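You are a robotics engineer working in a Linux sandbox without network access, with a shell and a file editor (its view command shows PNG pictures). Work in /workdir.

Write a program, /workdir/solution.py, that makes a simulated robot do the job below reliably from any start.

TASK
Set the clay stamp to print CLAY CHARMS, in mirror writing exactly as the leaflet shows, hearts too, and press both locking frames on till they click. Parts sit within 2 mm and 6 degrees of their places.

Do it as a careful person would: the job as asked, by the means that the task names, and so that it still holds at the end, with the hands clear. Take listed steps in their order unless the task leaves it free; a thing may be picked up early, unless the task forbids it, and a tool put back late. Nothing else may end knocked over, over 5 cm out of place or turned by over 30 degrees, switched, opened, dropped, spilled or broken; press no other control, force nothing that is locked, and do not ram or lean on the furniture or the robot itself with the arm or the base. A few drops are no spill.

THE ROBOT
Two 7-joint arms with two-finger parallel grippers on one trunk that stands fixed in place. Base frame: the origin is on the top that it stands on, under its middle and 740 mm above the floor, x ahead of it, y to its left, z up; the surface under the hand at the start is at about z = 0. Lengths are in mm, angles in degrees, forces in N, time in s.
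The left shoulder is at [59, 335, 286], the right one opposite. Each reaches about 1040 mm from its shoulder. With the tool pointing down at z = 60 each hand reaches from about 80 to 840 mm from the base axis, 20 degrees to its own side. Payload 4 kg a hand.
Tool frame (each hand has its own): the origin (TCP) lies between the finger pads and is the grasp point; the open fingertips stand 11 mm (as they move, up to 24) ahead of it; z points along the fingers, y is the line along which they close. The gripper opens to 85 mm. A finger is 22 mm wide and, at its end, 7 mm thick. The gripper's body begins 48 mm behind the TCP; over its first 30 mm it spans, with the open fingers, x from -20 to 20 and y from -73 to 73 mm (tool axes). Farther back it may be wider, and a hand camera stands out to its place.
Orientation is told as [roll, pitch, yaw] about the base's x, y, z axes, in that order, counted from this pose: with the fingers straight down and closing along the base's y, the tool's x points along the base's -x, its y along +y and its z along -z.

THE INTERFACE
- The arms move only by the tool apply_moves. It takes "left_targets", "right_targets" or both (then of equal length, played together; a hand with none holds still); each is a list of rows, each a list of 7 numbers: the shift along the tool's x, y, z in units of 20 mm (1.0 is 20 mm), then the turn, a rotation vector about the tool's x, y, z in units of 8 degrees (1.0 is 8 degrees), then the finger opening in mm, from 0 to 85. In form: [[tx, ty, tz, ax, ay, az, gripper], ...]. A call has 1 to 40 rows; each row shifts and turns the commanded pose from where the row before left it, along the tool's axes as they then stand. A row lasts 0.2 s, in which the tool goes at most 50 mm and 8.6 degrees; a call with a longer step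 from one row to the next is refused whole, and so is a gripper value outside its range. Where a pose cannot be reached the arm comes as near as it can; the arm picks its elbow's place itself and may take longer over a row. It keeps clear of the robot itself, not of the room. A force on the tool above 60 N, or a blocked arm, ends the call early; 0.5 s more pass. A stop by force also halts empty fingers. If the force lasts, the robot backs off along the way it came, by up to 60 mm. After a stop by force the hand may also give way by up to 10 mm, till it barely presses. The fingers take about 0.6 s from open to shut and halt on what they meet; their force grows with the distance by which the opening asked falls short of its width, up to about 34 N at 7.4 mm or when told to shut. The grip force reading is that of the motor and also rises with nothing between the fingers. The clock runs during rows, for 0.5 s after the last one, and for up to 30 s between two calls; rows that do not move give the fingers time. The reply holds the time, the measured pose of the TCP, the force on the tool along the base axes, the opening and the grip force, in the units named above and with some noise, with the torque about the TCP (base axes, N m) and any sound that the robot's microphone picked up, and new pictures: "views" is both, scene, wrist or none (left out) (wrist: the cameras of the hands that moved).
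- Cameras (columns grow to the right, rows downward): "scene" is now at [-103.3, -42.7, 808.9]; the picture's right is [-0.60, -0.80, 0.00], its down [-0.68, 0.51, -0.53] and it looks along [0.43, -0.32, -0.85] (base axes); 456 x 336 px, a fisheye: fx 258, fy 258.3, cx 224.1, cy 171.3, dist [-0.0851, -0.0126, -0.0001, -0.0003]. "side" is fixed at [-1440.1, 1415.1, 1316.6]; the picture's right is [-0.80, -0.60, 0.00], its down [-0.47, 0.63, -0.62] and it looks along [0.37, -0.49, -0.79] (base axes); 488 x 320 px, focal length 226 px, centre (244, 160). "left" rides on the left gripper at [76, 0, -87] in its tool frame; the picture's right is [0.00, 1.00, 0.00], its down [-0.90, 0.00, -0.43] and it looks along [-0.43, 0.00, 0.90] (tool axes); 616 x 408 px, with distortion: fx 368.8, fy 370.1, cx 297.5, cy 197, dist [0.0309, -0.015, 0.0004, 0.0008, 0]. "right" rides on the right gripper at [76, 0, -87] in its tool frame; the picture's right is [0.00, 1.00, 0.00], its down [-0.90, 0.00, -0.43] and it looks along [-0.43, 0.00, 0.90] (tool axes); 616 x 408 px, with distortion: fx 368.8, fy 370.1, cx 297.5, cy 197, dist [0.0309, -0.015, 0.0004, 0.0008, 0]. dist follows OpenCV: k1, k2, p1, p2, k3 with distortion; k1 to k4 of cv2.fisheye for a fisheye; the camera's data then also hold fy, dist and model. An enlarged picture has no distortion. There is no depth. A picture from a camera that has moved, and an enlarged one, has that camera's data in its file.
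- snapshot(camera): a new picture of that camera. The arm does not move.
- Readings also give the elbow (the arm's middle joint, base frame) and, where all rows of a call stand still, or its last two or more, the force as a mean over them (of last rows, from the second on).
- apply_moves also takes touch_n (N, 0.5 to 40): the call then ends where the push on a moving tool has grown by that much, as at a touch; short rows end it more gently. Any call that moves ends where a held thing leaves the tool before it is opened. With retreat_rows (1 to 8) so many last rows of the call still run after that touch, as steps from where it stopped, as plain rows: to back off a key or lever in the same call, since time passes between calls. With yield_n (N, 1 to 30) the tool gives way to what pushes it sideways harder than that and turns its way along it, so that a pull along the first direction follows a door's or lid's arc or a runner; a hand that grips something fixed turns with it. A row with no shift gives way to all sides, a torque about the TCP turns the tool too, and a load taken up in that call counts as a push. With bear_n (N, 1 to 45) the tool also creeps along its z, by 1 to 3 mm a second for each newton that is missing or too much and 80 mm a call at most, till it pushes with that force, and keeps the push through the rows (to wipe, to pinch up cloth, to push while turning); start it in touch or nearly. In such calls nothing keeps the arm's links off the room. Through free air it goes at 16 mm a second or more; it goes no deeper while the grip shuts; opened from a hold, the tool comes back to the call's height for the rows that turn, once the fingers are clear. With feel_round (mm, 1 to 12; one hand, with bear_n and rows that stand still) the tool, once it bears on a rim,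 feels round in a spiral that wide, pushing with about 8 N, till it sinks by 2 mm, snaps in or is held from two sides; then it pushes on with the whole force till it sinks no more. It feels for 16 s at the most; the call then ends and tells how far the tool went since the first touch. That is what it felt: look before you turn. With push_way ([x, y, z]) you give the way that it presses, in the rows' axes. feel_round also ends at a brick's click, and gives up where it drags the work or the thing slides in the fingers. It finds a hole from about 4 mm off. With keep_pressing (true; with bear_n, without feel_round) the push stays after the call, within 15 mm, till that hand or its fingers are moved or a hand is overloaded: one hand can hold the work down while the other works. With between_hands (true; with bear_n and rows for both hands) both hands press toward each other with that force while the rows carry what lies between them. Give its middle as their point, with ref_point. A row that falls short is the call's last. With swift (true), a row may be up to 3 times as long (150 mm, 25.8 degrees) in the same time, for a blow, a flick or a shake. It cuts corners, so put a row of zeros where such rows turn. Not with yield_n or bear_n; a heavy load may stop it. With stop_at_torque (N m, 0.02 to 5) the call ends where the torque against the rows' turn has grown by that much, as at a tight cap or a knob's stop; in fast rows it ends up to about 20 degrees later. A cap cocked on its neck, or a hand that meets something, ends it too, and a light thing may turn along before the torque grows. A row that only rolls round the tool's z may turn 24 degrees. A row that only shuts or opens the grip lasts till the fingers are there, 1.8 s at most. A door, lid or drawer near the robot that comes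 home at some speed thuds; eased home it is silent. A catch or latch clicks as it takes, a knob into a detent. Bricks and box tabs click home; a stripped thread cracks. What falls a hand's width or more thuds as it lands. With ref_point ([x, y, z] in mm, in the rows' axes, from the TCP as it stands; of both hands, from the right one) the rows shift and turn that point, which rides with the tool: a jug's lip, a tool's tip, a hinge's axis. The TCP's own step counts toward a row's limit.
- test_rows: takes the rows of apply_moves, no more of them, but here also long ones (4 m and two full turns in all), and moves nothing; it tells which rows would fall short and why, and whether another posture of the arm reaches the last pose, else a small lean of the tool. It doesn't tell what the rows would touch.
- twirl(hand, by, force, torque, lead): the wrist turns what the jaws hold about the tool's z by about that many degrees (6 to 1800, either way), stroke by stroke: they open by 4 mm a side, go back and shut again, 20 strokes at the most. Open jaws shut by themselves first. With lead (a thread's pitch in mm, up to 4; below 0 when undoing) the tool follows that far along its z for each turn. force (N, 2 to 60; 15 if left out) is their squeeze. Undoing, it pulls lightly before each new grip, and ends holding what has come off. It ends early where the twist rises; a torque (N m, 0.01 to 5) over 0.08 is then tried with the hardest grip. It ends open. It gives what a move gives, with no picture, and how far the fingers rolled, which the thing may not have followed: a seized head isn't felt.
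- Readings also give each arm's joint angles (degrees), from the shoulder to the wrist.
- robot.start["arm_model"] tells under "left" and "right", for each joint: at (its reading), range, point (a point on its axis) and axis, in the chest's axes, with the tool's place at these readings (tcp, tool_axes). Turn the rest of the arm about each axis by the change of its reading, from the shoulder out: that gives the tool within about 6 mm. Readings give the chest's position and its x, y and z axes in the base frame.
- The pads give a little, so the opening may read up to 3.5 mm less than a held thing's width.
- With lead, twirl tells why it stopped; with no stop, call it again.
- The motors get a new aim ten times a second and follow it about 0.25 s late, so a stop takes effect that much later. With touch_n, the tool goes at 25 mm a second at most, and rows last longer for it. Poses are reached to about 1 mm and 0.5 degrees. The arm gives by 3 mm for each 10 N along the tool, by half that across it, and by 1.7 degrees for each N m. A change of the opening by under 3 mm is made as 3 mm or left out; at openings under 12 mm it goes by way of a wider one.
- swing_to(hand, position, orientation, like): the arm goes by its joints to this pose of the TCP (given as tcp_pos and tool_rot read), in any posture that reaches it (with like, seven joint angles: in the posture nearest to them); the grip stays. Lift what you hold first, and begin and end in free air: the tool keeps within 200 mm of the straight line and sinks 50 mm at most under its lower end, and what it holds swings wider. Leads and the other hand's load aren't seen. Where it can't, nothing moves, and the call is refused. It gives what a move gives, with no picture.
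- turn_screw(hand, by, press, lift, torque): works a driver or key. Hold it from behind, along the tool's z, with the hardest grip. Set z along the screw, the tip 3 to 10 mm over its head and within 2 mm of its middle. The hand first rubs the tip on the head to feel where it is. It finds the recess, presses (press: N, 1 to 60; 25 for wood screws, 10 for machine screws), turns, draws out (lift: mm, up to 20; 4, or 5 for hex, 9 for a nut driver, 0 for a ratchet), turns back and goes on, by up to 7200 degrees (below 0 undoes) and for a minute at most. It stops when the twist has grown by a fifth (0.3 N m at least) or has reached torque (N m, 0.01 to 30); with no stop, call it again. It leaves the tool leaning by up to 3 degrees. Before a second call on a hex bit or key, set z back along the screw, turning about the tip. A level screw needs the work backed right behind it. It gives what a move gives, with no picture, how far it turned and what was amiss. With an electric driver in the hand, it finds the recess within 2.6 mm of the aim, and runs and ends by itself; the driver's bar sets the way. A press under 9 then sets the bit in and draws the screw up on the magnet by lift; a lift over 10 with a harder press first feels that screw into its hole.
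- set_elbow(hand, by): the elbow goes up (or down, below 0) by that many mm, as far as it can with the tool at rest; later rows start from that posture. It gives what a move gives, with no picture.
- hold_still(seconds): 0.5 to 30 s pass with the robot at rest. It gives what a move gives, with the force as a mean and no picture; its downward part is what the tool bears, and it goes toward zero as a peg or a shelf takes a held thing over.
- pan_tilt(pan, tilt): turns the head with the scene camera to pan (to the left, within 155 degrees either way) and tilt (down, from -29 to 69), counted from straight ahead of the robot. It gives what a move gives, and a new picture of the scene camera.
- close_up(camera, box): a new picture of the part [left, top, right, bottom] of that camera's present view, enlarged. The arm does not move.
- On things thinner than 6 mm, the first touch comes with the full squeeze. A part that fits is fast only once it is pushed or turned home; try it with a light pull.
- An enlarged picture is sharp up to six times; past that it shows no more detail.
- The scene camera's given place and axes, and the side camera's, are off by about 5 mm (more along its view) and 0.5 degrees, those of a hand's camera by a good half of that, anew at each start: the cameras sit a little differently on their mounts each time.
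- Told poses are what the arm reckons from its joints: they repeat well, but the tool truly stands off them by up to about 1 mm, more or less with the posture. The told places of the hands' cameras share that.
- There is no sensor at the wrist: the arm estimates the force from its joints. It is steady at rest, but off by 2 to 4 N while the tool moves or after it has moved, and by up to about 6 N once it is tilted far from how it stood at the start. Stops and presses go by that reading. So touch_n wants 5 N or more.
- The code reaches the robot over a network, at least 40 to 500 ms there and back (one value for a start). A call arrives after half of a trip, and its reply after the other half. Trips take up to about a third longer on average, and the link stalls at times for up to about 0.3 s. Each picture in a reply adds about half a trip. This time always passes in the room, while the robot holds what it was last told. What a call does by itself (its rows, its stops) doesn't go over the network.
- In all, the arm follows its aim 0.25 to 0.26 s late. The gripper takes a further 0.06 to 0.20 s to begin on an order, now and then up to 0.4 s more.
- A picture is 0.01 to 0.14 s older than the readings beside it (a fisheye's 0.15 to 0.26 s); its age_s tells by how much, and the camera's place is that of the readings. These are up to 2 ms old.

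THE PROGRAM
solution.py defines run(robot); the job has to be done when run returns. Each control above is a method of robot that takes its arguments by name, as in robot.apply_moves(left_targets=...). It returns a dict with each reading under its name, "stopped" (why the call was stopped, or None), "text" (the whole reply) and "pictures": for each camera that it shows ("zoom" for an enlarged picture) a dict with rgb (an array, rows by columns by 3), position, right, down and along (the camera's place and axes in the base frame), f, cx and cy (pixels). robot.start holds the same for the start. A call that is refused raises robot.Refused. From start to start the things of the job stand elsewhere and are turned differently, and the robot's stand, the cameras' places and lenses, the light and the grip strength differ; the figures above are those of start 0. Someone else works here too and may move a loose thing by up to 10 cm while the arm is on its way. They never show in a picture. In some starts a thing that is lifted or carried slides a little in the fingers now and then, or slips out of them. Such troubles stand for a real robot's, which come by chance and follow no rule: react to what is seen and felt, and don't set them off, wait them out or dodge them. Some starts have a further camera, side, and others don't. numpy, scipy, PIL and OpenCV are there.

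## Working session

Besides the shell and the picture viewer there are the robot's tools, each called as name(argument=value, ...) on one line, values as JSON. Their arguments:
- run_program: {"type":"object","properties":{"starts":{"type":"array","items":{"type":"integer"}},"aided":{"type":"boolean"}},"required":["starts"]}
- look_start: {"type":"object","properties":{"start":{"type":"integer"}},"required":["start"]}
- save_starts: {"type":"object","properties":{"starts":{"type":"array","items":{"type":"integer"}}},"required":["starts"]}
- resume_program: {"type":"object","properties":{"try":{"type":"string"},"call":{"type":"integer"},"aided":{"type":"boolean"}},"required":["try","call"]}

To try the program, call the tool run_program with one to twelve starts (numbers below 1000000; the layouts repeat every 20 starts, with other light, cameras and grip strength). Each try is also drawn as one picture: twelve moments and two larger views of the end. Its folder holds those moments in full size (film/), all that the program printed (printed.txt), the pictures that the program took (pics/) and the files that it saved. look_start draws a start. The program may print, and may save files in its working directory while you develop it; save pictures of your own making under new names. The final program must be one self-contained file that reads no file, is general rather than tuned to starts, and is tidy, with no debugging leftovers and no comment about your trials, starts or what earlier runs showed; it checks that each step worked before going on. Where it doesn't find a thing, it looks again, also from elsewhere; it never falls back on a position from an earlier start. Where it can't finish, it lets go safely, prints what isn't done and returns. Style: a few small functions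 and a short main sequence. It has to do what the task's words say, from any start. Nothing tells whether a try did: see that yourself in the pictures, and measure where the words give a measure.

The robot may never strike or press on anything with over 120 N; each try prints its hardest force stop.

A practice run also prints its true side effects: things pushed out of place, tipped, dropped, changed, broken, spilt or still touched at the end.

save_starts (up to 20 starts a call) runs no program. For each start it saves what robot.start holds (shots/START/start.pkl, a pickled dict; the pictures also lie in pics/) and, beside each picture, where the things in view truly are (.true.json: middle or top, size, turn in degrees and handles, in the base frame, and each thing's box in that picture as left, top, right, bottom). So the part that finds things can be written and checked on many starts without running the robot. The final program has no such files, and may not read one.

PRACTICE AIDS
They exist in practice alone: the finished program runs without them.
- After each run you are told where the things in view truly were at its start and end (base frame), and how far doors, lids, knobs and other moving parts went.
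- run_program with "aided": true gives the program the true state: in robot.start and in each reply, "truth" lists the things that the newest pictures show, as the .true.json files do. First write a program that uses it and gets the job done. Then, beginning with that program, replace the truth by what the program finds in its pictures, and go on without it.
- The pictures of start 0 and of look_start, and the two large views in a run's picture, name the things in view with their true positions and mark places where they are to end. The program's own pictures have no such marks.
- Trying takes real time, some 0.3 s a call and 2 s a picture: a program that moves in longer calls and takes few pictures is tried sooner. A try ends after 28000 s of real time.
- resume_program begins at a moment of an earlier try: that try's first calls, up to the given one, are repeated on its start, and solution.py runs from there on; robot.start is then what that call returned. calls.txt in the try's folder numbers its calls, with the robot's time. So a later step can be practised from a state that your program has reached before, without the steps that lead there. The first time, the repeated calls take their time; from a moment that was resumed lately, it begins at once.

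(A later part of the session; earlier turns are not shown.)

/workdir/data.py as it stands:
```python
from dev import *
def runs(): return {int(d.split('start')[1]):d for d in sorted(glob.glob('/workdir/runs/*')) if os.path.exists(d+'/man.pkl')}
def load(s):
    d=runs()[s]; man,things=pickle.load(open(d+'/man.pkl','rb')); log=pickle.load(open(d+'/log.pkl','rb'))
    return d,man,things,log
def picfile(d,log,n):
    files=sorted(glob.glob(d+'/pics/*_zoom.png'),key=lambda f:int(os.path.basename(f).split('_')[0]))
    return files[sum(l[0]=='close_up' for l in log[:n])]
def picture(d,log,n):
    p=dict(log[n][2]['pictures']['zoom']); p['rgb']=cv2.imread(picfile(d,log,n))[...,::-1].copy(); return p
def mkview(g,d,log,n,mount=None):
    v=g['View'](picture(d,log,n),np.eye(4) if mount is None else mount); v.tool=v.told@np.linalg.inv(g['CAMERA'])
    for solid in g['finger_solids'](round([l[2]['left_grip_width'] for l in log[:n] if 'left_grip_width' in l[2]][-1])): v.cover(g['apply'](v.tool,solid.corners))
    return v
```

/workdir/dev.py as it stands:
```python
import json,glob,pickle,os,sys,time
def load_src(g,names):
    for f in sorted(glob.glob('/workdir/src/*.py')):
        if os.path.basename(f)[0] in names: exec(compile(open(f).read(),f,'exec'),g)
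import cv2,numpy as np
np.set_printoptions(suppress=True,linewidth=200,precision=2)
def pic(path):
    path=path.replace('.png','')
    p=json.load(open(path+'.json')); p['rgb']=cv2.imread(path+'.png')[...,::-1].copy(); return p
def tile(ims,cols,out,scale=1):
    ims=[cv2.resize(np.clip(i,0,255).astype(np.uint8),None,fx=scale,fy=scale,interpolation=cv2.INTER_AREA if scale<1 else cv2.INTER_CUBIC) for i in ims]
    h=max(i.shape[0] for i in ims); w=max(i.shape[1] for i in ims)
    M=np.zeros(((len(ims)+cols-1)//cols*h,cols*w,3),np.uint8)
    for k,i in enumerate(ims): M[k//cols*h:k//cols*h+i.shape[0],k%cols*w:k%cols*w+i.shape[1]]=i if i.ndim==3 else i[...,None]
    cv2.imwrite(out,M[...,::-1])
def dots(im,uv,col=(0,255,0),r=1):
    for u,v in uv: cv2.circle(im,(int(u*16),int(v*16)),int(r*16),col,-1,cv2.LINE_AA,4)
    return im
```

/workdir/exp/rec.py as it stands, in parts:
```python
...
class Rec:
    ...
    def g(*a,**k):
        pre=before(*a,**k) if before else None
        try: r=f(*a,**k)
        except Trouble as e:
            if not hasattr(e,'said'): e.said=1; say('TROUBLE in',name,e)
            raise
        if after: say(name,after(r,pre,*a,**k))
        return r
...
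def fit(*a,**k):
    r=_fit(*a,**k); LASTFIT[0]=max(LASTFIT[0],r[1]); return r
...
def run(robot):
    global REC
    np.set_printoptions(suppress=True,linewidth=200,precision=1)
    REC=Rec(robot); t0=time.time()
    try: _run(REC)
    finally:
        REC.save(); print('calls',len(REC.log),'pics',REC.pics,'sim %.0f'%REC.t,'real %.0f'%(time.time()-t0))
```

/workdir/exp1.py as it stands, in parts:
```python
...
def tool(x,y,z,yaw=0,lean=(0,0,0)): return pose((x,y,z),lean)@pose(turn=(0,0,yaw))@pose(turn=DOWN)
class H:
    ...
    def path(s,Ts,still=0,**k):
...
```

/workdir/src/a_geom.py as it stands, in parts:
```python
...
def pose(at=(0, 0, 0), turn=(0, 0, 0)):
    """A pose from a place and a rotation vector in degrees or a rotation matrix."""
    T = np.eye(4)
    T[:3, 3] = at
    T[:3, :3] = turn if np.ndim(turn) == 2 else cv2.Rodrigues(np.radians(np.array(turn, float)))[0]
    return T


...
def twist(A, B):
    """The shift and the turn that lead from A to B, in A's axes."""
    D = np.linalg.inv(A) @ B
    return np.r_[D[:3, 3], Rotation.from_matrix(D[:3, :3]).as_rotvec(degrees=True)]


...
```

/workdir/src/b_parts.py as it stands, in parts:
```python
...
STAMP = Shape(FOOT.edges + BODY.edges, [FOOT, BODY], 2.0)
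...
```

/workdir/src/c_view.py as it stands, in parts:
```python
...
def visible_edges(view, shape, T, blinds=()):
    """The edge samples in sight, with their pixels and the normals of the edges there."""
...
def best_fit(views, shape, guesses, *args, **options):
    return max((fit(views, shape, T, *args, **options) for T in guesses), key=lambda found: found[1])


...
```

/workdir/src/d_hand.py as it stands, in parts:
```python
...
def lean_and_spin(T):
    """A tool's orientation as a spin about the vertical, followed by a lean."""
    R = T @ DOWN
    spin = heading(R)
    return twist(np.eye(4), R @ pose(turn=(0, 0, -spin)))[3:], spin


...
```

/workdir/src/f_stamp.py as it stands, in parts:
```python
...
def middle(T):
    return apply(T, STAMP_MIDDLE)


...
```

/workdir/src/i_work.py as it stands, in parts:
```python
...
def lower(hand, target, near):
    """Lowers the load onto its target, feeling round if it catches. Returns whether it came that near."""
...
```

View /workdir/m1.png

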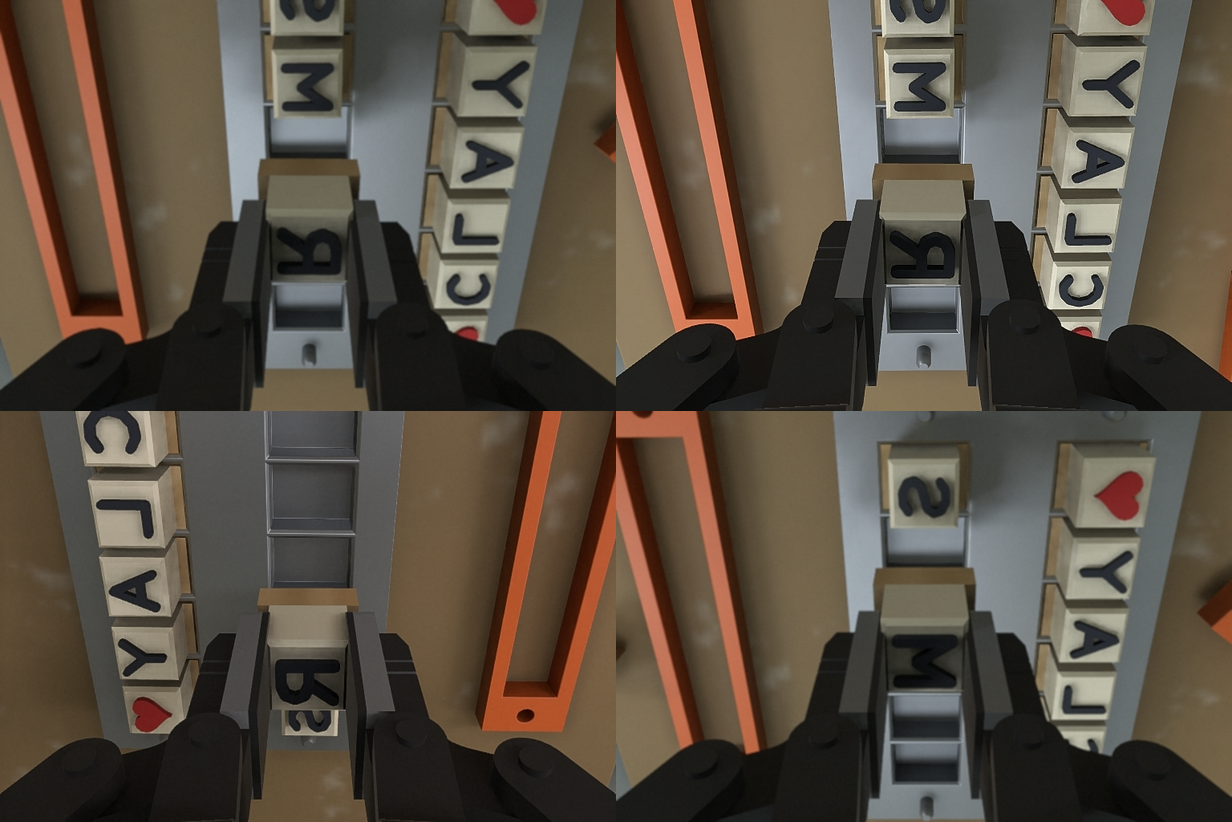

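```bash
cd /workdir && cat > cases.py <<'E'
from data import *
import re
def parse(d):
    out=[]
    for l in open(d+'/detail.txt'):
        m=re.match(r'#(\d+) p(\d+) (\d+)s (\S+) ?(.*)',l)
        if m: out.append((int(m[1]),m[4],m[5]))
    return out
def briefs(g,s):
    return [(g['pose']((float(m[0]),float(m[1]),float(m[2])),(0,0,float(m[3]))),float(m[4])) for m in re.findall(r'\((-?[\d.]+) (-?[\d.]+) (-?[\d.]+) h(-?[\d.]+) t([\d.]+)\)',s)]
def mount_of(g,ev):
    x=eval([e[2] for e in ev if e[1]=='calibrate'][0]); return g['pose'](x[:3],x[3:])
def last_pic(log,n,k=0):
    idx=[i for i in range(n+1) if log[i][0]=='close_up']; return idx[-1-k]
def load_cases(g,dirs):
    for d in dirs:
        if not os.path.exists(d+'/log.pkl'): continue
        log=pickle.load(open(d+'/log.pkl','rb')); ev=parse(d); mount=mount_of(g,ev); thing=None
        for n,what,rest in ev:
            if what=='examine' and rest.startswith('2') and briefs(g,rest): thing,t=briefs(g,rest)[0]; shape='STAMP'
            if what=='plan_frame': thing,t=briefs(g,rest)[0]; shape='FRAME'
            if what=='plan_stamp': direct='direct=True' in rest
            if what=='take': tool=g['told_pose'](log[n-1][2],'left'); first=True
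            if what=='measure_load' and t<2 and first:
                first=False
                yield d,n,shape,np.linalg.inv(thing)@tool,mkview(g,d,log,last_pic(log,n),mount),rest
E
cat > t21.py <<'E'
from cases import *
load_src(globals(),'abcdefghi')
C=list(load_cases(globals(),sorted(glob.glob('runs/017_*'))))
print(len(C))
for d,n,shape,grasp,view,rest in C:
    if shape!='STAMP': continue
    held = pose((0, -(np.linalg.inv(grasp))[1, 3], 0)) @ np.linalg.inv(grasp)
    closing = np.abs(grasp[:3, 1]); free = np.r_[4 - 3.7 * closing, 0.6 + 8 * closing]
    T0=view.tool@held; ray=middle(T0)-view.eye; ray/=np.linalg.norm(ray)
    res=[fit([view],STAMP,pose(ray*k)@T0,(2,1.5,1,0.7,0.5),free) for k in (-8,-4,0,4,8)]
    print(d[-7:],n,' '.join('%5.1f/%.2f'%((middle(T)-middle(T0))@ray,q) for T,q in res),twist(T0,res[2][0]).round(1))
E
python t21.py | cut -c1-150 | awk 'NR%2==1 || /start5 251|start3 246/' | head -70
```

```text
114
_start0 80  -9.3/0.43  -1.8/0.85  -1.4/0.86   4.9/0.76   5.5/0.76 [-0.2 -0.   1.4  0.   1.5 -0. ]
_start0 121  -6.5/0.48  -0.7/0.85  -0.1/0.85   0.8/0.76   7.8/0.62 [ 0.1 -0.   0.3  0.   0.7 -0.1]
_start0 164  -5.1/0.77  -1.6/0.87  -1.0/0.90   2.7/0.70   7.5/0.77 [ 0.3  0.   0.9 -0.1  0.5 -0.1]
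_start0 208  -4.2/0.78  -3.5/0.91  -0.9/0.86   2.3/0.78   7.6/0.65 [ 0.   0.1  1.1  0.  -0.   0.1]
_start0 251  -7.4/0.56  -1.4/0.97  -1.0/0.95   5.2/0.77   7.9/0.67 [-0.1 -0.   1.2 -0.   0.3 -0.1]
_start0 294  -8.0/0.64  -1.1/0.89  -0.8/0.90   4.4/0.71   6.7/0.53 [-0.  -0.5  0.8 -0.   0.  -0. ]
_start0 365  -6.8/0.55  -1.1/0.95  -0.7/0.95   5.6/0.73   7.4/0.69 [-0.3 -0.   1.1  0.  -0.   0.1]
_start1 78  -6.5/0.61  -3.6/0.78   0.2/0.82   2.8/0.81   7.0/0.77 [-0.   0.2  0.1 -0.5 -0.1  0. ]
_start1 120  -8.1/0.61  -2.2/0.85  -1.4/0.87   4.2/0.73   7.2/0.67 [ 0.1  0.   1.6 -0.   0.  -0.1]
_start1 184  -4.4/0.52  -2.4/0.78  -1.3/0.77   5.6/0.67   6.9/0.63 [-0.5  0.   1.2 -0.  -0.   0. ]
_start1 226  -4.9/0.59  -1.4/0.91  -0.8/0.91   4.2/0.73   8.6/0.71 [ 0.2  0.   1.2  0.   0.2 -0. ]
_start1 278  -7.1/0.72  -2.3/0.93  -1.8/0.95   5.2/0.71   8.1/0.75 [ 0.8 -0.   1.6 -0.1 -0.  -0.1]
_start1 320  -7.0/0.68  -2.7/0.79   0.3/0.76   2.9/0.71   7.3/0.60 [ 0.6  0.  -0.  -0.   0.1 -0. ]
start14 60  -5.6/0.51  -1.6/0.91  -0.9/0.88   1.9/0.78   8.2/0.66 [-0.1  0.   1.1  0.   0.1  0. ]
start14 101  -2.6/0.93  -2.2/0.94  -1.8/0.94   3.1/0.75   7.7/0.68 [ 1.1 -0.   1.4  0.  -0.   0. ]
start14 137  -8.1/0.77  -2.3/0.92  -1.9/0.92   3.8/0.75   7.5/0.67 [ 0.6  0.   1.8 -0.1  0.5 -0.1]
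start14 182  -6.4/0.50  -1.1/0.88  -0.5/0.91   4.2/0.65   8.4/0.71 [-0.6  0.   1.1  0.  -0.1  0. ]
start18 112  -2.9/0.78  -2.3/0.85  -1.9/0.85   2.2/0.76   7.3/0.56 [ 0.7 -0.1  1.8  0.1  0.1  0. ]
start19 81  -4.5/0.76   0.4/0.90   0.8/0.93   5.7/0.82   6.1/0.81 [ 0.1  0.5 -0.7  0.   0.1 -0.1]
start19 117  -7.4/0.80  -1.4/0.85  -0.9/0.83   2.5/0.73   7.5/0.60 [-0.2  0.   1.   0.   0.1 -0.1]
start19 196  -4.5/0.47  -1.9/0.84   1.2/0.84   2.0/0.83   7.4/0.67 [ 0.9 -0.1 -0.8  0.1  0.6 -0. ]
start19 236  -5.2/0.77  -1.8/0.83  -1.2/0.81   2.2/0.74   9.2/0.66 [-0.4  0.   1.2 -0.   0.2 -0. ]
start19 275  -6.6/0.54  -1.7/0.88  -1.1/0.88   4.9/0.71   8.1/0.73 [ 0.2  0.   1.2 -0.  -0.  -0. ]
start19 351  -5.3/0.75  -0.3/0.91   0.2/0.91   5.0/0.81   5.5/0.80 [ 0.   0.2 -0.1 -0.1  0.  -0. ]
start19 390  -4.7/0.51  -2.4/0.71   0.6/0.76   1.3/0.83   7.6/0.67 [ 0.6 -0.1 -0.2  0.   0.3  0.1]
_start2 81  -9.5/0.41  -2.0/0.84  -1.1/0.84   4.7/0.75   7.5/0.73 [ 1.  -0.   1.2  0.  -1.  -0. ]
_start2 116  -8.6/0.49  -1.2/0.90  -0.5/0.88   2.3/0.77   6.5/0.69 [ 0.7 -0.   1.  -0.  -0.2  0.1]
_start2 158  -2.2/0.86  -1.9/0.86  -1.4/0.91   5.6/0.74   6.7/0.74 [ 0.5 -0.   1.5  0.1 -0.5  0.1]
_start2 207  -6.9/0.44  -2.1/0.84  -0.4/0.89   0.6/0.84   8.4/0.66 [ 0.1 -0.1  0.6  0.1  0.2 -0. ]
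_start2 252  -6.5/0.54  -2.0/0.88  -1.3/0.94   5.2/0.73   7.0/0.74 [ 0.2  0.   1.5 -0.  -0.1  0. ]
_start2 291  -9.1/0.60  -4.4/0.59  -0.2/0.95   4.8/0.92   5.4/0.92 [ 0.7 -0.   0.4  0.   0.2 -0.1]
_start2 329 -13.1/0.48  -4.8/0.30  -0.4/0.93   6.5/0.74   7.8/0.75 [-0.9 -0.   1.2  0.  -0.1  0. ]
_start3 62  -6.9/0.47  -0.1/0.79   0.7/0.86   1.5/0.81   7.1/0.70 [ 0.9 -0.1 -0.2  0.   0.4  0.1]
_start3 99  -5.5/0.91  -1.8/0.90  -1.3/0.91   3.5/0.76   6.2/0.66 [-0.3 -0.1  1.3  0.1 -0.   0. ]
_start3 142  -5.5/0.54  -1.1/0.92  -0.7/0.94  -0.2/0.97   6.6/0.75 [-0.3  0.   1.1 -0.1 -0.4 -0.1]
_start3 185 -10.7/0.45  -1.4/0.81  -0.2/0.93   2.7/0.79   8.2/0.73 [ 0.6 -0.1  0.6  0.1  0.8 -0.1]
_start3 225  -5.8/0.62   0.4/0.94   0.8/0.94   1.1/0.95  11.3/0.71 [-0.4 -0.  -0.5 -0.  -1.2 -0.1]
_start3 246  -7.6/0.25  -2.6/0.42  -2.0/0.45   3.8/0.42   8.8/0.79 [-1.5  0.   1.7  0.   1.5 -0. ]
_start3 303  -7.5/0.60  -1.5/0.93  -1.0/0.94   4.7/0.78   6.9/0.76 [-0.   0.   1.3  0.  -0.6  0. ]
_start3 340  -8.0/0.35  -6.6/0.32  -0.5/0.32   4.3/0.73   9.0/0.32 [-0.6  0.   0.3 -0.   0.1 -0. ]
_start3 384  -6.0/0.57  -1.9/0.90  -1.3/0.90   5.8/0.94   6.1/0.95 [-0.1  0.   1.4  0.  -0.4 -0. ]
_start4 55  -4.7/0.45  -0.2/0.85   0.6/0.87   1.3/0.87   7.5/0.69 [ 0.7 -0.  -0.2  0.   0.5  0. ]
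_start4 94  -7.2/0.72  -1.2/0.98  -0.9/0.96   3.6/0.72   7.0/0.71 [-0.4  0.   1.3 -0.   0.2 -0. ]
_start4 136  -7.9/0.64  -0.6/0.71   2.1/0.87   2.8/0.89   5.4/0.75 [ 0.3 -0.  -2.2  0.   0.  -0. ]
_start4 178  -7.2/0.56  -1.5/0.84  -0.3/0.86   2.9/0.74   7.6/0.68 [-0.3 -0.   0.6 -0.1 -0.1 -0.1]
_start4 215  -5.2/0.52  -2.1/0.81   1.5/0.87   1.8/0.87   2.1/0.87 [-0.7 -0.  -1.1  0.  -1.1  0. ]
_start4 261  -6.4/0.45  -0.5/0.85  -0.1/0.85   3.7/0.71   7.5/0.67 [-0.5 -0.1  0.7 -0.  -0.5 -0.1]
_start4 302  -8.6/0.62  -2.9/0.63   4.8/0.90   5.1/0.90   5.4/0.90 [-2.6  0.  -3.7 -0.  -2.  -0. ]
_start5 58  -7.7/0.36   0.4/0.76   0.8/0.75   1.3/0.80   7.4/0.67 [ 0.4 -0.1 -0.5  0.   1.   0. ]
_start5 99  -1.8/0.96  -1.4/0.96  -1.1/0.95   4.3/0.80   5.3/0.75 [ 0.3 -0.   1.1 -0.   0.3 -0.1]
_start5 148  -7.8/0.77  -2.3/0.86  -1.8/0.84   3.9/0.67   7.1/0.71 [ 0.7 -0.   1.7 -0.  -0.1 -0. ]
_start5 187  -3.9/0.43  -0.4/0.76   0.2/0.78   1.0/0.79   7.8/0.55 [ 0.2 -0.  -0.   0.   0.5  0. ]
_start5 229  -4.1/0.75  -3.6/0.78   2.4/0.89   2.9/0.86   3.2/0.85 [ 0.8 -0.1 -2.2  0.   1.3  0.1]
_start5 251  -6.8/0.48  -0.7/0.46  -0.1/0.44   8.4/0.71   8.8/0.71 [-0.3  0.  -0.2 -0.  -0.4 -0. ]
_start5 346  -7.6/0.50  -1.4/0.82  -0.8/0.86   8.0/0.64   8.4/0.59 [ 0.3 -0.   1.1 -0.  -0.4  0. ]
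_start5 390  -4.1/0.51  -2.2/0.86   2.5/0.77   2.8/0.76   5.5/0.56 [ 0.   1.7 -0.9 -2.3 -0.   0.1]
_start5 430  -5.1/0.44  -0.4/0.78   0.4/0.85   1.1/0.71   6.6/0.53 [ 0.3  0.  -0.3 -0.   0.1  0. ]
```

```bash
cd /workdir && cat > t22.py <<'E'
from cases import *
load_src(globals(),'abcdefghi')
want={('start5',251),('start3',246),('start3',340),('start5',229),('start4',302),('start0',251)}
ims=[]
for d,n,shape,grasp,view,rest in load_cases(globals(),sorted(glob.glob('runs/017_start[0345]'))):
    if (d.split('_')[1],n) not in want: continue
    held = pose((0, -(np.linalg.inv(grasp))[1, 3], 0)) @ np.linalg.inv(grasp)
    closing = np.abs(grasp[:3, 1]); free = np.r_[4 - 3.7 * closing, 0.6 + 8 * closing]
    T0=view.tool@held
    T,q=fit([view],STAMP,T0,(2,1.5,1,0.7,0.5),free)
    print(d,n,held[:3,3],lean_and_spin(view.tool),q,rest)
    im=cv2.resize(view.rgb[130:310,230:390],None,fx=3,fy=3,interpolation=cv2.INTER_CUBIC); im=np.ascontiguousarray((np.clip(im/255,0,1)**0.6*255).astype(np.uint8))
    for P,c in ((T0,(255,0,0)),(T,(0,255,0))):
        dots(im,(visible_edges(view,STAMP,P)[1]-(230,130))*3+1,c,1.5)
    ims.append(im)
tile(ims,3,'m1.png')
E
python t22.py
```

```text
runs/017_start0 251 [-3.47  0.   37.1 ] (array([-0.18,  0.18, -0.  ]), np.float64(-0.22698104933749713)) 0.9514511823654175 [-0.1 -0.4  1.2 -0.   0.3 -0.1] q0.95
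runs/017_start3 246 [ 3.67  0.   38.11] (array([-0.1 , -0.12,  0.  ]), np.float64(179.45530086027162)) 0.4463239014148712 [ 4.8  0.2 -6.6  0.1  3.  -0.1] q0.79
runs/017_start3 340 [ 2.73  0.   37.  ] (array([-0.24, -0.2 ,  0.  ]), np.float64(179.73499640270026)) 0.3170808255672455 [ 1.5  0.5 -0.4  0.1  0.8  0. ] q0.92
runs/017_start4 302 [-4.2   0.   37.29] (array([ 0.15,  0.31, -0.  ]), np.float64(0.03374834177877456)) 0.9024831652641296 [-2.6 -0.1 -3.7 -0.  -2.  -0. ] q0.90
runs/017_start5 229 [ 4.29  0.   37.19] (array([0.3 , 0.12, 0.  ]), np.float64(-179.20305933386555)) 0.8870872259140015 [ 0.8  0.2 -2.2  0.   1.3  0.1] q0.89
runs/017_start5 251 [ 4.66  0.   37.8 ] (array([ 0.27, -0.23,  0.  ]), np.float64(-179.0678923134288)) 0.43895071744918823 [ 4.5  0.  -6.9  0.   2.5 -0.1] q0.71
```

View /workdir/m1.png

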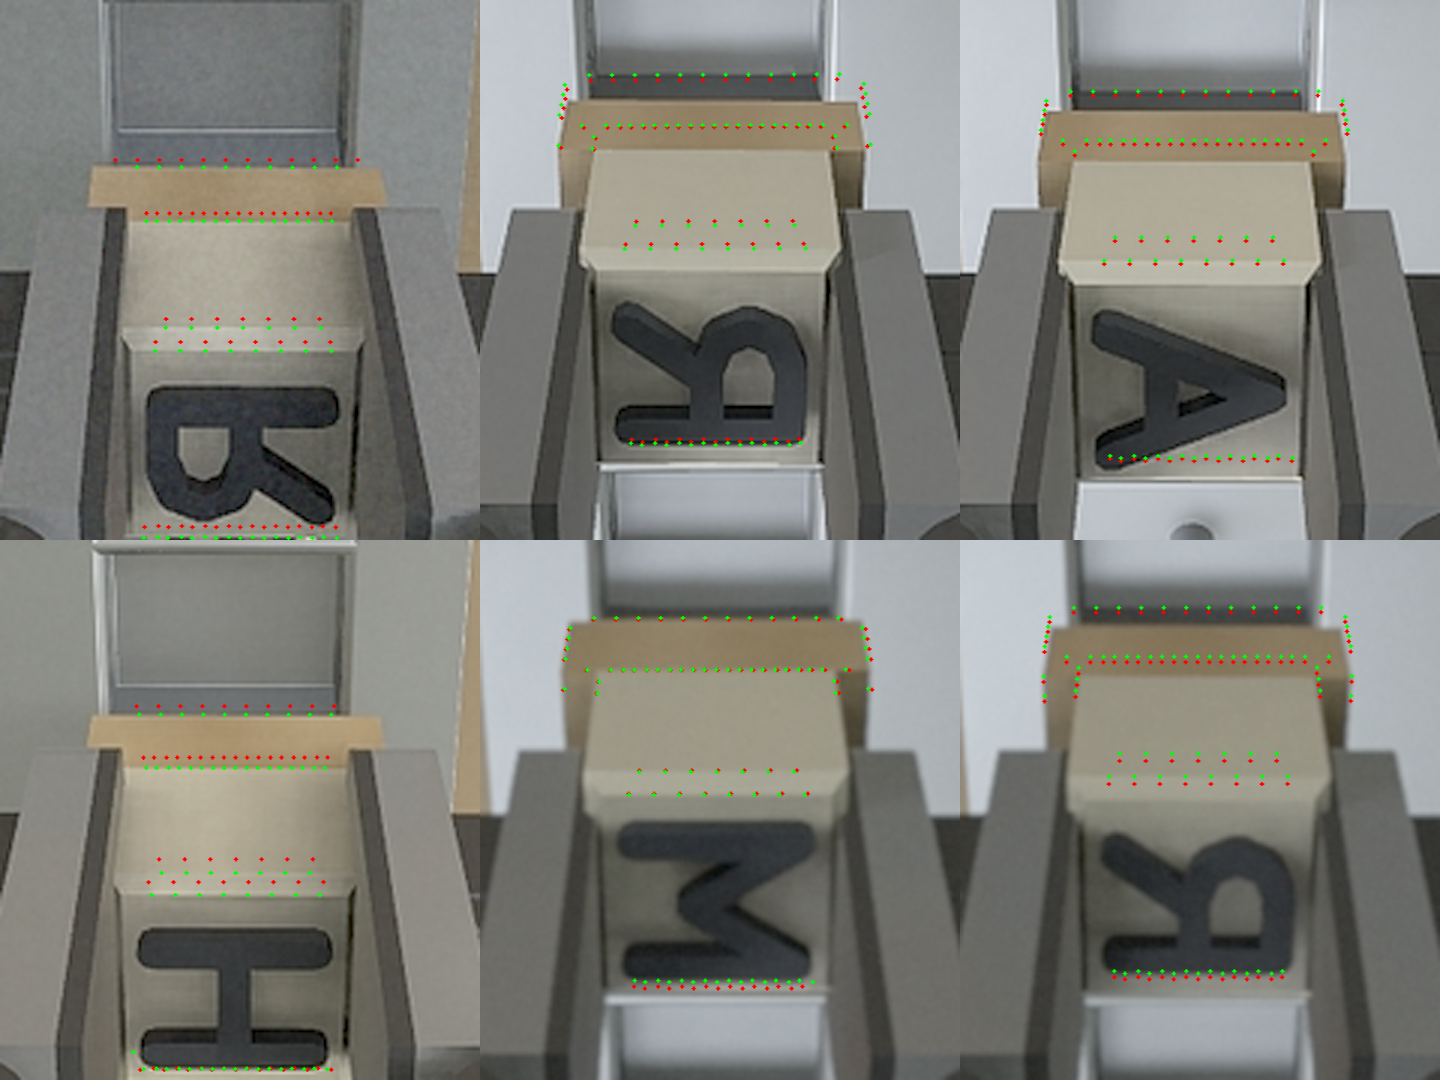

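```bash
cd /workdir && cat > t21.py <<'E'
from cases import *
load_src(globals(),'abcdefghi')
rows={}
for d,n,shape,grasp,view,rest in load_cases(globals(),sorted(glob.glob('runs/017_*'))+sorted(glob.glob('runs/010_*'))):
    held = pose((0, -(np.linalg.inv(grasp))[1, 3], 0)) @ np.linalg.inv(grasp)
    closing = np.abs(grasp[:3, 1]); up=np.array([0,0,1.])
    free = np.r_[3 - 2.6 * closing - 2.4*up, 0.5 + 2 * closing]
    T0=view.tool@held
    T,q=best_fit([view],globals()[shape],[view.tool@pose((x,0,0))@held for x in np.arange(-5,5.1,1)],(1,0.7,0.5),free)
    dd=np.linalg.inv(view.tool)@T
    rows.setdefault(d,[]).append('%s%d:%.1f,%.1f,%.0f°/%.2f'%(shape[0].lower() if shape=='FRAME' else '',n,*(dd[:3,3]-held[:3,3])[[0,2]],twist(np.eye(4),dd@np.linalg.inv(held))[4],q))
for d in rows: print(d[5:],'  '.join(rows[d]))
E
python t21.py
```

```text
017_start0 61:-1.7,-0.0,-1°/0.79  80:0.1,-0.6,-1°/0.86  99:-0.1,0.0,0°/0.75  121:-0.2,-0.1,1°/0.85  141:0.1,0.0,-0°/0.86  164:-0.2,-0.0,-0°/0.81  188:-1.0,0.0,0°/0.91  208:-0.5,-0.1,0°/0.75  227:-0.1,-0.0,0°/0.79  251:-0.7,-0.1,0°/0.74  275:-1.4,0.0,-0°/0.83  294:-0.3,-0.4,0°/0.90  318:-1.0,-0.1,0°/0.78  365:-0.9,-0.1,0°/0.82
017_start1 58:-0.4,0.0,0°/0.69  78:-0.2,-0.2,0°/0.82  98:-0.5,-0.1,0°/0.69  120:-0.7,-0.0,0°/0.69  164:-0.5,-0.0,1°/0.63  184:-0.0,-0.0,0°/0.72  205:-0.8,0.0,1°/0.71  226:-0.7,-0.1,0°/0.75  248:-0.8,-0.0,1°/0.66  278:-0.0,-0.0,0°/0.72  300:-0.6,-0.0,0°/0.69  320:-0.5,-0.1,0°/0.77  341:-0.3,0.1,1°/0.78
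017_start14 60:-0.7,0.0,0°/0.85  80:0.4,-0.3,-0°/0.87  101:0.4,-0.0,0°/0.69  119:0.6,-0.2,-0°/0.88  137:-0.4,0.0,0°/0.75  160:0.1,-0.1,0°/0.86  182:-1.1,-0.1,0°/0.74
017_start18 64:-0.1,0.2,-0°/0.87  112:-0.2,0.0,0°/0.68
017_start19 64:-0.9,0.2,-0°/0.79  81:-0.6,0.3,-0°/0.93  99:-0.2,-0.1,0°/0.75  117:-0.3,-0.1,0°/0.79  174:-0.1,0.0,1°/0.79  196:-0.6,0.1,0°/0.79  216:-0.5,0.1,-0°/0.84  236:-0.2,0.0,1°/0.62  257:-0.3,-0.0,0°/0.67  275:-0.4,-0.0,0°/0.77  304:-0.6,-0.0,0°/0.76  351:-0.3,0.2,0°/0.91  369:-0.1,0.0,0°/0.73  390:-0.6,0.0,0°/0.82  f425:-0.2,0.6,0°/0.69  f499:-0.4,0.2,-0°/0.65
017_start2 63:-0.4,0.0,1°/0.77  81:-0.8,-0.5,-0°/0.84  97:-1.0,-0.0,1°/0.74  116:-1.2,-0.1,0°/0.81  138:-0.5,-0.1,1°/0.80  158:-0.3,-0.1,1°/0.75  179:-1.2,-0.1,0°/0.79  207:-0.4,-0.0,0°/0.90  229:-1.3,0.0,1°/0.74  252:-0.5,-0.0,1°/0.79  273:-0.2,0.0,0°/0.83  291:-0.8,-0.0,0°/0.94  307:0.1,0.1,1°/0.92  329:-1.5,-0.1,0°/0.78  476:-1.0,-0.0,0°/0.86
017_start3 62:-0.9,0.0,0°/0.86  80:-0.4,-0.2,0°/0.95  99:-0.2,-0.1,0°/0.83  120:-1.1,-0.1,0°/0.78  142:-1.0,-0.1,1°/0.81  162:-0.4,-0.1,1°/0.80  185:-0.9,0.1,1°/0.85  204:-0.8,0.0,1°/0.88  225:-0.3,0.1,1°/0.94  246:-1.9,0.0,1°/0.95  303:-0.7,-0.1,1°/0.80  321:-1.3,-0.1,0°/0.85  340:-1.4,0.0,1°/0.85  360:-0.1,-0.1,0°/0.84  384:-0.6,-0.0,0°/0.74  406:-1.1,-0.0,1°/0.82  f515:-0.9,0.1,0°/0.74  f623:-0.8,-0.1,0°/0.74
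017_start4 55:-0.6,0.0,0°/0.87  74:-0.2,-0.3,0°/0.95  94:-1.1,-0.1,0°/0.69  115:-0.5,-0.0,-0°/0.82  136:0.3,0.1,-0°/0.71  158:-1.2,-0.1,0°/0.77  178:-0.6,-0.1,0°/0.85  196:-0.1,-0.2,0°/0.86  215:-0.3,0.1,1°/0.71  234:-0.5,-0.1,0°/0.77  261:-0.9,-0.1,1°/0.85  282:-1.0,-0.2,1°/0.93  302:-0.8,-0.0,1°/0.67  323:-0.6,-0.0,0°/0.77
017_start5 58:-0.2,0.1,1°/0.76  77:-0.0,0.1,0°/0.85  99:-0.2,-0.1,0°/0.76  128:-1.2,-0.0,1°/0.70  148:-0.2,-0.1,1°/0.76  168:-0.1,-0.1,1°/0.75  187:-0.2,-0.0,0°/0.78  209:-0.5,-0.0,1°/0.83  229:0.2,0.0,0°/0.65  251:-1.2,0.0,0°/0.69  346:-0.9,-0.1,-0°/0.73  369:-0.1,-0.0,0°/0.68  390:-0.9,0.3,0°/0.80  410:-0.7,-0.0,1°/0.71  430:-0.2,0.0,0°/0.82
010_start0 47:-0.6,0.0,0°/0.78  66:-0.0,-0.1,-0°/0.86  81:0.2,-0.1,0°/0.73  125:0.1,-0.1,0°/0.91  142:-0.1,0.0,0°/0.86  159:-0.5,-0.0,0°/0.96  176:-1.0,-0.1,0°/0.78  194:-0.8,0.0,0°/0.85  215:0.2,-0.1,0°/0.81  232:-0.7,-0.0,-0°/0.84  249:-0.8,-0.1,0°/0.72  286:-1.0,-0.1,0°/0.92  321:-0.5,-0.1,0°/0.87
010_start17 45:-0.8,0.1,1°/0.80  64:-0.7,0.1,-1°/0.80  79:-0.3,-0.0,0°/0.84  96:-1.0,0.1,1°/0.91  113:-0.6,-0.0,0°/0.79  130:0.5,-0.1,-0°/0.80  191:-1.5,-0.0,1°/0.94  238:-0.2,-0.1,0°/0.83  259:-1.1,-0.2,0°/0.90  276:-0.6,0.1,1°/0.90  327:-0.4,-0.1,0°/0.73  344:-0.7,-0.0,-0°/0.89  360:-1.3,-0.5,0°/0.82  375:-0.1,-0.1,1°/0.90  396:-0.5,-0.1,0°/0.83
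010_start19 45:-1.0,0.1,-0°/0.79  60:-0.2,0.1,-0°/0.92  75:-0.5,-0.1,0°/0.79  92:-0.0,-0.1,-0°/0.78
```

```bash
cd /workdir && cat > t23.py <<'E'
from cases import *
load_src(globals(),'abcdefghi')
def oddness(slide):
    return np.abs(slide) @ (0.04, 0.03, 0.01)
SLIDES = sorted(itertools.product(range(-6, 7), range(-3, 10, 3), range(-20, 21, 4)), key=oddness)
def measure(shape,grasp,view,reaches,f):
    held = pose((0, -(np.linalg.inv(grasp))[1, 3], -15)) @ np.linalg.inv(grasp)
    best=(0.3,None,None); n=0
    for x,z,pitch in SLIDES:
        cost=oddness((x,z,pitch))
        if 1-cost<best[0]: break
        T,q=fit([view],shape,view.tool@pose((x,0,z+15),(0,pitch,0))@held,reaches,f); n+=1
        if q-cost>best[0]: best=(q-cost,T,q)
    return best[1],best[2],n
import pickle
C=list(load_cases(globals(),sorted(glob.glob('runs/017_start[2345]'))+['runs/017_start19']))
rng=np.random.default_rng(0)
C=[c for k,c in enumerate(C) if k%3==0 or c[2]=='FRAME' or c[1] in (246,251,340,302)]
for reaches,f in (((1.5,1,0.7,0.5),(1,1,1,2,2,2)),):
  for slide in ((0,0,0),(0,4,0),(3,2,8),(-3,3,-6),(0,7,14)):
    E=[];t=time.time()
    for d,n,shape,grasp,view,rest in C:
        ref,q0,_=measure(globals()[shape],grasp,view,reaches,f)
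        S=pose((slide[0],0,slide[1]+15),(0,slide[2],0))@pose((0,0,-15))
        T,q,k=measure(globals()[shape],grasp@S,view,reaches,f)
        if slide==(0,0,0):
            e=(np.linalg.inv(view.tool)@T)[:3,3]-np.linalg.inv(grasp)[:3,3]; E.append('%s%.1f,%.1f/%.2f'%('F'*(shape=='FRAME'),e[0],e[2],q))
        else:
            e=twist(ref,T) if T is not None else np.full(6,np.nan); E.append('%s%.1f,%.1f,%.0f'%('F'*(shape=='FRAME'),np.hypot(*e[:2]),e[2],np.linalg.norm(e[3:])))
    print(slide,'%.1fs'%((time.time()-t)/len(C)),' '.join(E))
E
python t23.py
```

```text
Still running in the background as job /tmp/bash_jobs.1000/87eb8bc46a6a (pid 4052).
```

```bash
cat /tmp/bash_jobs.1000/87eb8bc46a6a/stdout; top -bn1 | head -12; cd /workdir; OMP_NUM_THREADS=1 OPENBLAS_NUM_THREADS=1 python - <<'E'
from cases import *
load_src(globals(),'abcdefghi')
c=next(load_cases(globals(),['runs/017_start2']))
d,n,shape,grasp,view,rest=c
import cProfile,pstats
T=view.tool@np.linalg.inv(grasp)
cProfile.run('for i in range(50): fit([view],STAMP,T,(1.5,1,0.7,0.5),(1,1,1,2,2,2))','/tmp/p')
pstats.Stats('/tmp/p').sort_stats('cumtime').print_stats(14)
E
```

```text
(0, 0, 0) 1.9s -0.3,-0.0/0.77 -0.9,-0.5/0.88 -1.1,-0.3/0.84 -0.4,-0.3/0.80 0.1,0.1/0.95 -0.7,-0.2/0.89 -0.7,-0.6/0.84 -0.6,-0.4/0.85 -1.7,-0.2/0.96 -1.5,0.3/0.92 -1.0,-0.2/0.86 F-0.3,0.0/0.68 F0.6,-0.4/0.75 -0.5,-0.1/0.86 -0.4,-0.2/0.84 -0.4,-0.3/0.83 -0.3,-0.5/0.85 -0.5,-0.7/0.81 -0.4,0.6/0.89 -0.1,-0.2/0.76 -0.4,-0.2/0.83 -0.1,-2.4/0.86 -0.6,-0.6/0.81 0.7,-2.9/0.84 -0.5,0.2/0.93 -0.1,-0.0/0.78 -0.4,0.4/0.76 -0.4,-0.3/0.76 -0.5,-0.0/0.84 F-0.2,0.6/0.83 F-0.4,0.2/0.71
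(0, 4, 0) 2.4s 0.4,0.9,0 0.3,0.6,0 0.6,0.9,0 0.6,1.2,0 0.3,0.6,0 0.4,0.8,0 0.3,0.6,0 0.2,0.6,0 1.8,3.6,1 1.9,3.8,1 0.4,0.8,0 F0.6,0.2,0 F0.0,0.3,0 1.8,3.8,1 0.5,1.1,0 0.3,0.7,0 0.3,0.6,0 0.3,0.6,0 0.0,-1.1,0 0.4,0.8,0 0.3,0.6,0 0.5,1.0,0 0.4,0.6,0 0.5,0.9,0 0.1,0.7,0 1.7,3.4,1 2.1,4.2,1 0.1,0.4,0 0.4,0.9,0 F0.1,0.3,0 F0.2,3.2,2
(3, 2, 8) 4.2s 0.7,-1.2,0 0.4,1.0,0 0.6,1.2,0 0.7,1.5,1 0.4,-0.8,0 0.7,-1.1,0 0.4,0.9,0 0.3,1.1,0 0.6,-1.0,0 0.3,-0.5,0 0.7,1.5,1 F3.4,3.0,2 F1.4,0.2,1 0.7,-1.2,0 0.7,1.5,0 0.7,1.4,1 0.6,1.1,0 0.5,1.0,0 0.0,-0.6,0 0.8,1.5,1 0.6,-0.9,0 0.3,-0.5,0 0.7,1.2,0 0.8,-1.6,0 0.1,-0.7,0 1.0,2.0,1 0.5,-0.9,0 0.7,1.4,1 0.6,-1.1,0 F2.8,1.5,1 F2.6,1.5,0
(-3, 3, -6) 4.4s 2.8,5.7,2 2.6,5.5,2 0.1,0.3,0 1.4,2.5,0 1.3,2.9,1 0.2,0.1,0 0.2,0.2,0 0.1,0.1,0 0.2,0.2,0 1.6,3.3,1 1.1,2.3,1 F3.6,2.4,3 F2.7,1.2,1 0.2,0.1,0 2.6,5.7,2 0.2,0.1,0 1.3,2.7,1 1.4,2.1,0 0.4,4.2,3 1.5,2.4,0 0.2,0.1,0 0.1,0.0,0 2.7,5.3,2 0.3,0.5,0 0.1,0.0,0 1.4,2.9,1 4.1,4.3,6 1.4,2.9,1 1.3,3.0,1 F3.5,-0.3,1 F3.7,2.6,2
(0, 7, 14) 5.9s 3.2,6.5,2 0.1,0.5,0 0.5,1.0,1 0.5,1.1,1 0.1,0.5,1 0.2,0.7,1 0.2,0.6,0 0.1,0.5,0 1.8,3.9,1 1.8,3.7,1 1.5,3.1,1 F0.6,0.2,1 F0.0,0.3,0 1.7,3.8,2 2.7,6.0,2 0.2,0.7,1 0.2,0.6,1 0.2,0.6,1 0.4,5.0,3 3.5,6.4,2 0.2,0.6,1 0.3,0.7,0 0.1,0.4,1 0.4,0.8,1 0.6,4.4,1 1.6,3.4,1 2.4,4.8,1 1.7,3.5,1 0.1,0.3,1 F0.1,0.3,0 F0.3,3.0,2
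top - 19:13:22 up  2:55,  0 users,  load average: 0.92, 0.89, 0.73
Tasks: 79 total, 1 running, 78 sleep, 0 d-sleep, 0 stopped, 0 zombie
%Cpu(s):  0.0 us,  4.5 sy,  0.0 ni, 93.2 id,  0.0 wa,  0.0 hi,  0.0 si,  2.3 st 
MiB Mem :   3984.7 total,   3577.4 free,    360.4 used,    276.6 buff/cache     
MiB Swap:      0.0 total,      0.0 free,      0.0 used.   3624.3 avail Mem 

  PID USER      PR  NI    VIRT    RES    SHR S  %CPU  %MEM     TIME+ COMMAND
    1 root      10 -10   66268  13664   9960 S   4.9   0.3   1:00.57 process_a+
  441 root      20   0   22732  17012   5548 S   4.9   0.4   1:06.59 python3.13
    2 root      20   0       0      0      0 S   0.0   0.0   0:00.00 kthreadd
    3 root      20   0       0      0      0 S   0.0   0.0   0:00.00 pool_work+
    4 root       0 -20       0      0      0 I   0.0   0.0   0:00.00 kworker/R+
Thu Dec 24 19:13:24 2026    /tmp/p

         168703 function calls in 0.715 seconds

   Ordered by: cumulative time
   List reduced from 129 to 14 due to restriction <14>

   ncalls  tottime  percall  cumtime  percall filename:lineno(function)
        1    0.000    0.000    0.715    0.715 {built-in method builtins.exec}
        1    0.001    0.001    0.715    0.715 <string>:1(<module>)
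       50    0.062    0.001    0.714    0.014 /workdir/src/c_view.py:85(fit)
      200    0.035    0.000    0.252    0.001 /workdir/src/c_view.py:71(edge_offsets)
     1200    0.019    0.000    0.196    0.000 /workdir/src/c_view.py:50(sample)
      200    0.007    0.000    0.184    0.001 {built-in method builtins.sum}
     1200    0.021    0.000    0.177    0.000 /workdir/src/c_view.py:76(<genexpr>)
      200    0.016    0.000    0.160    0.001 /workdir/src/c_view.py:58(visible_edges)
      200    0.022    0.000    0.090    0.000 /workdir/src/a_geom.py:26(twist)
      400    0.043    0.000    0.061    0.000 /workdir/src/a_geom.py:81(hides)
     1400    0.016    0.000    0.056    0.000 /workdir/src/a_geom.py:14(pose)
      200    0.002    0.000    0.048    0.000 /workdir/src/c_view.py:41(shows)
```

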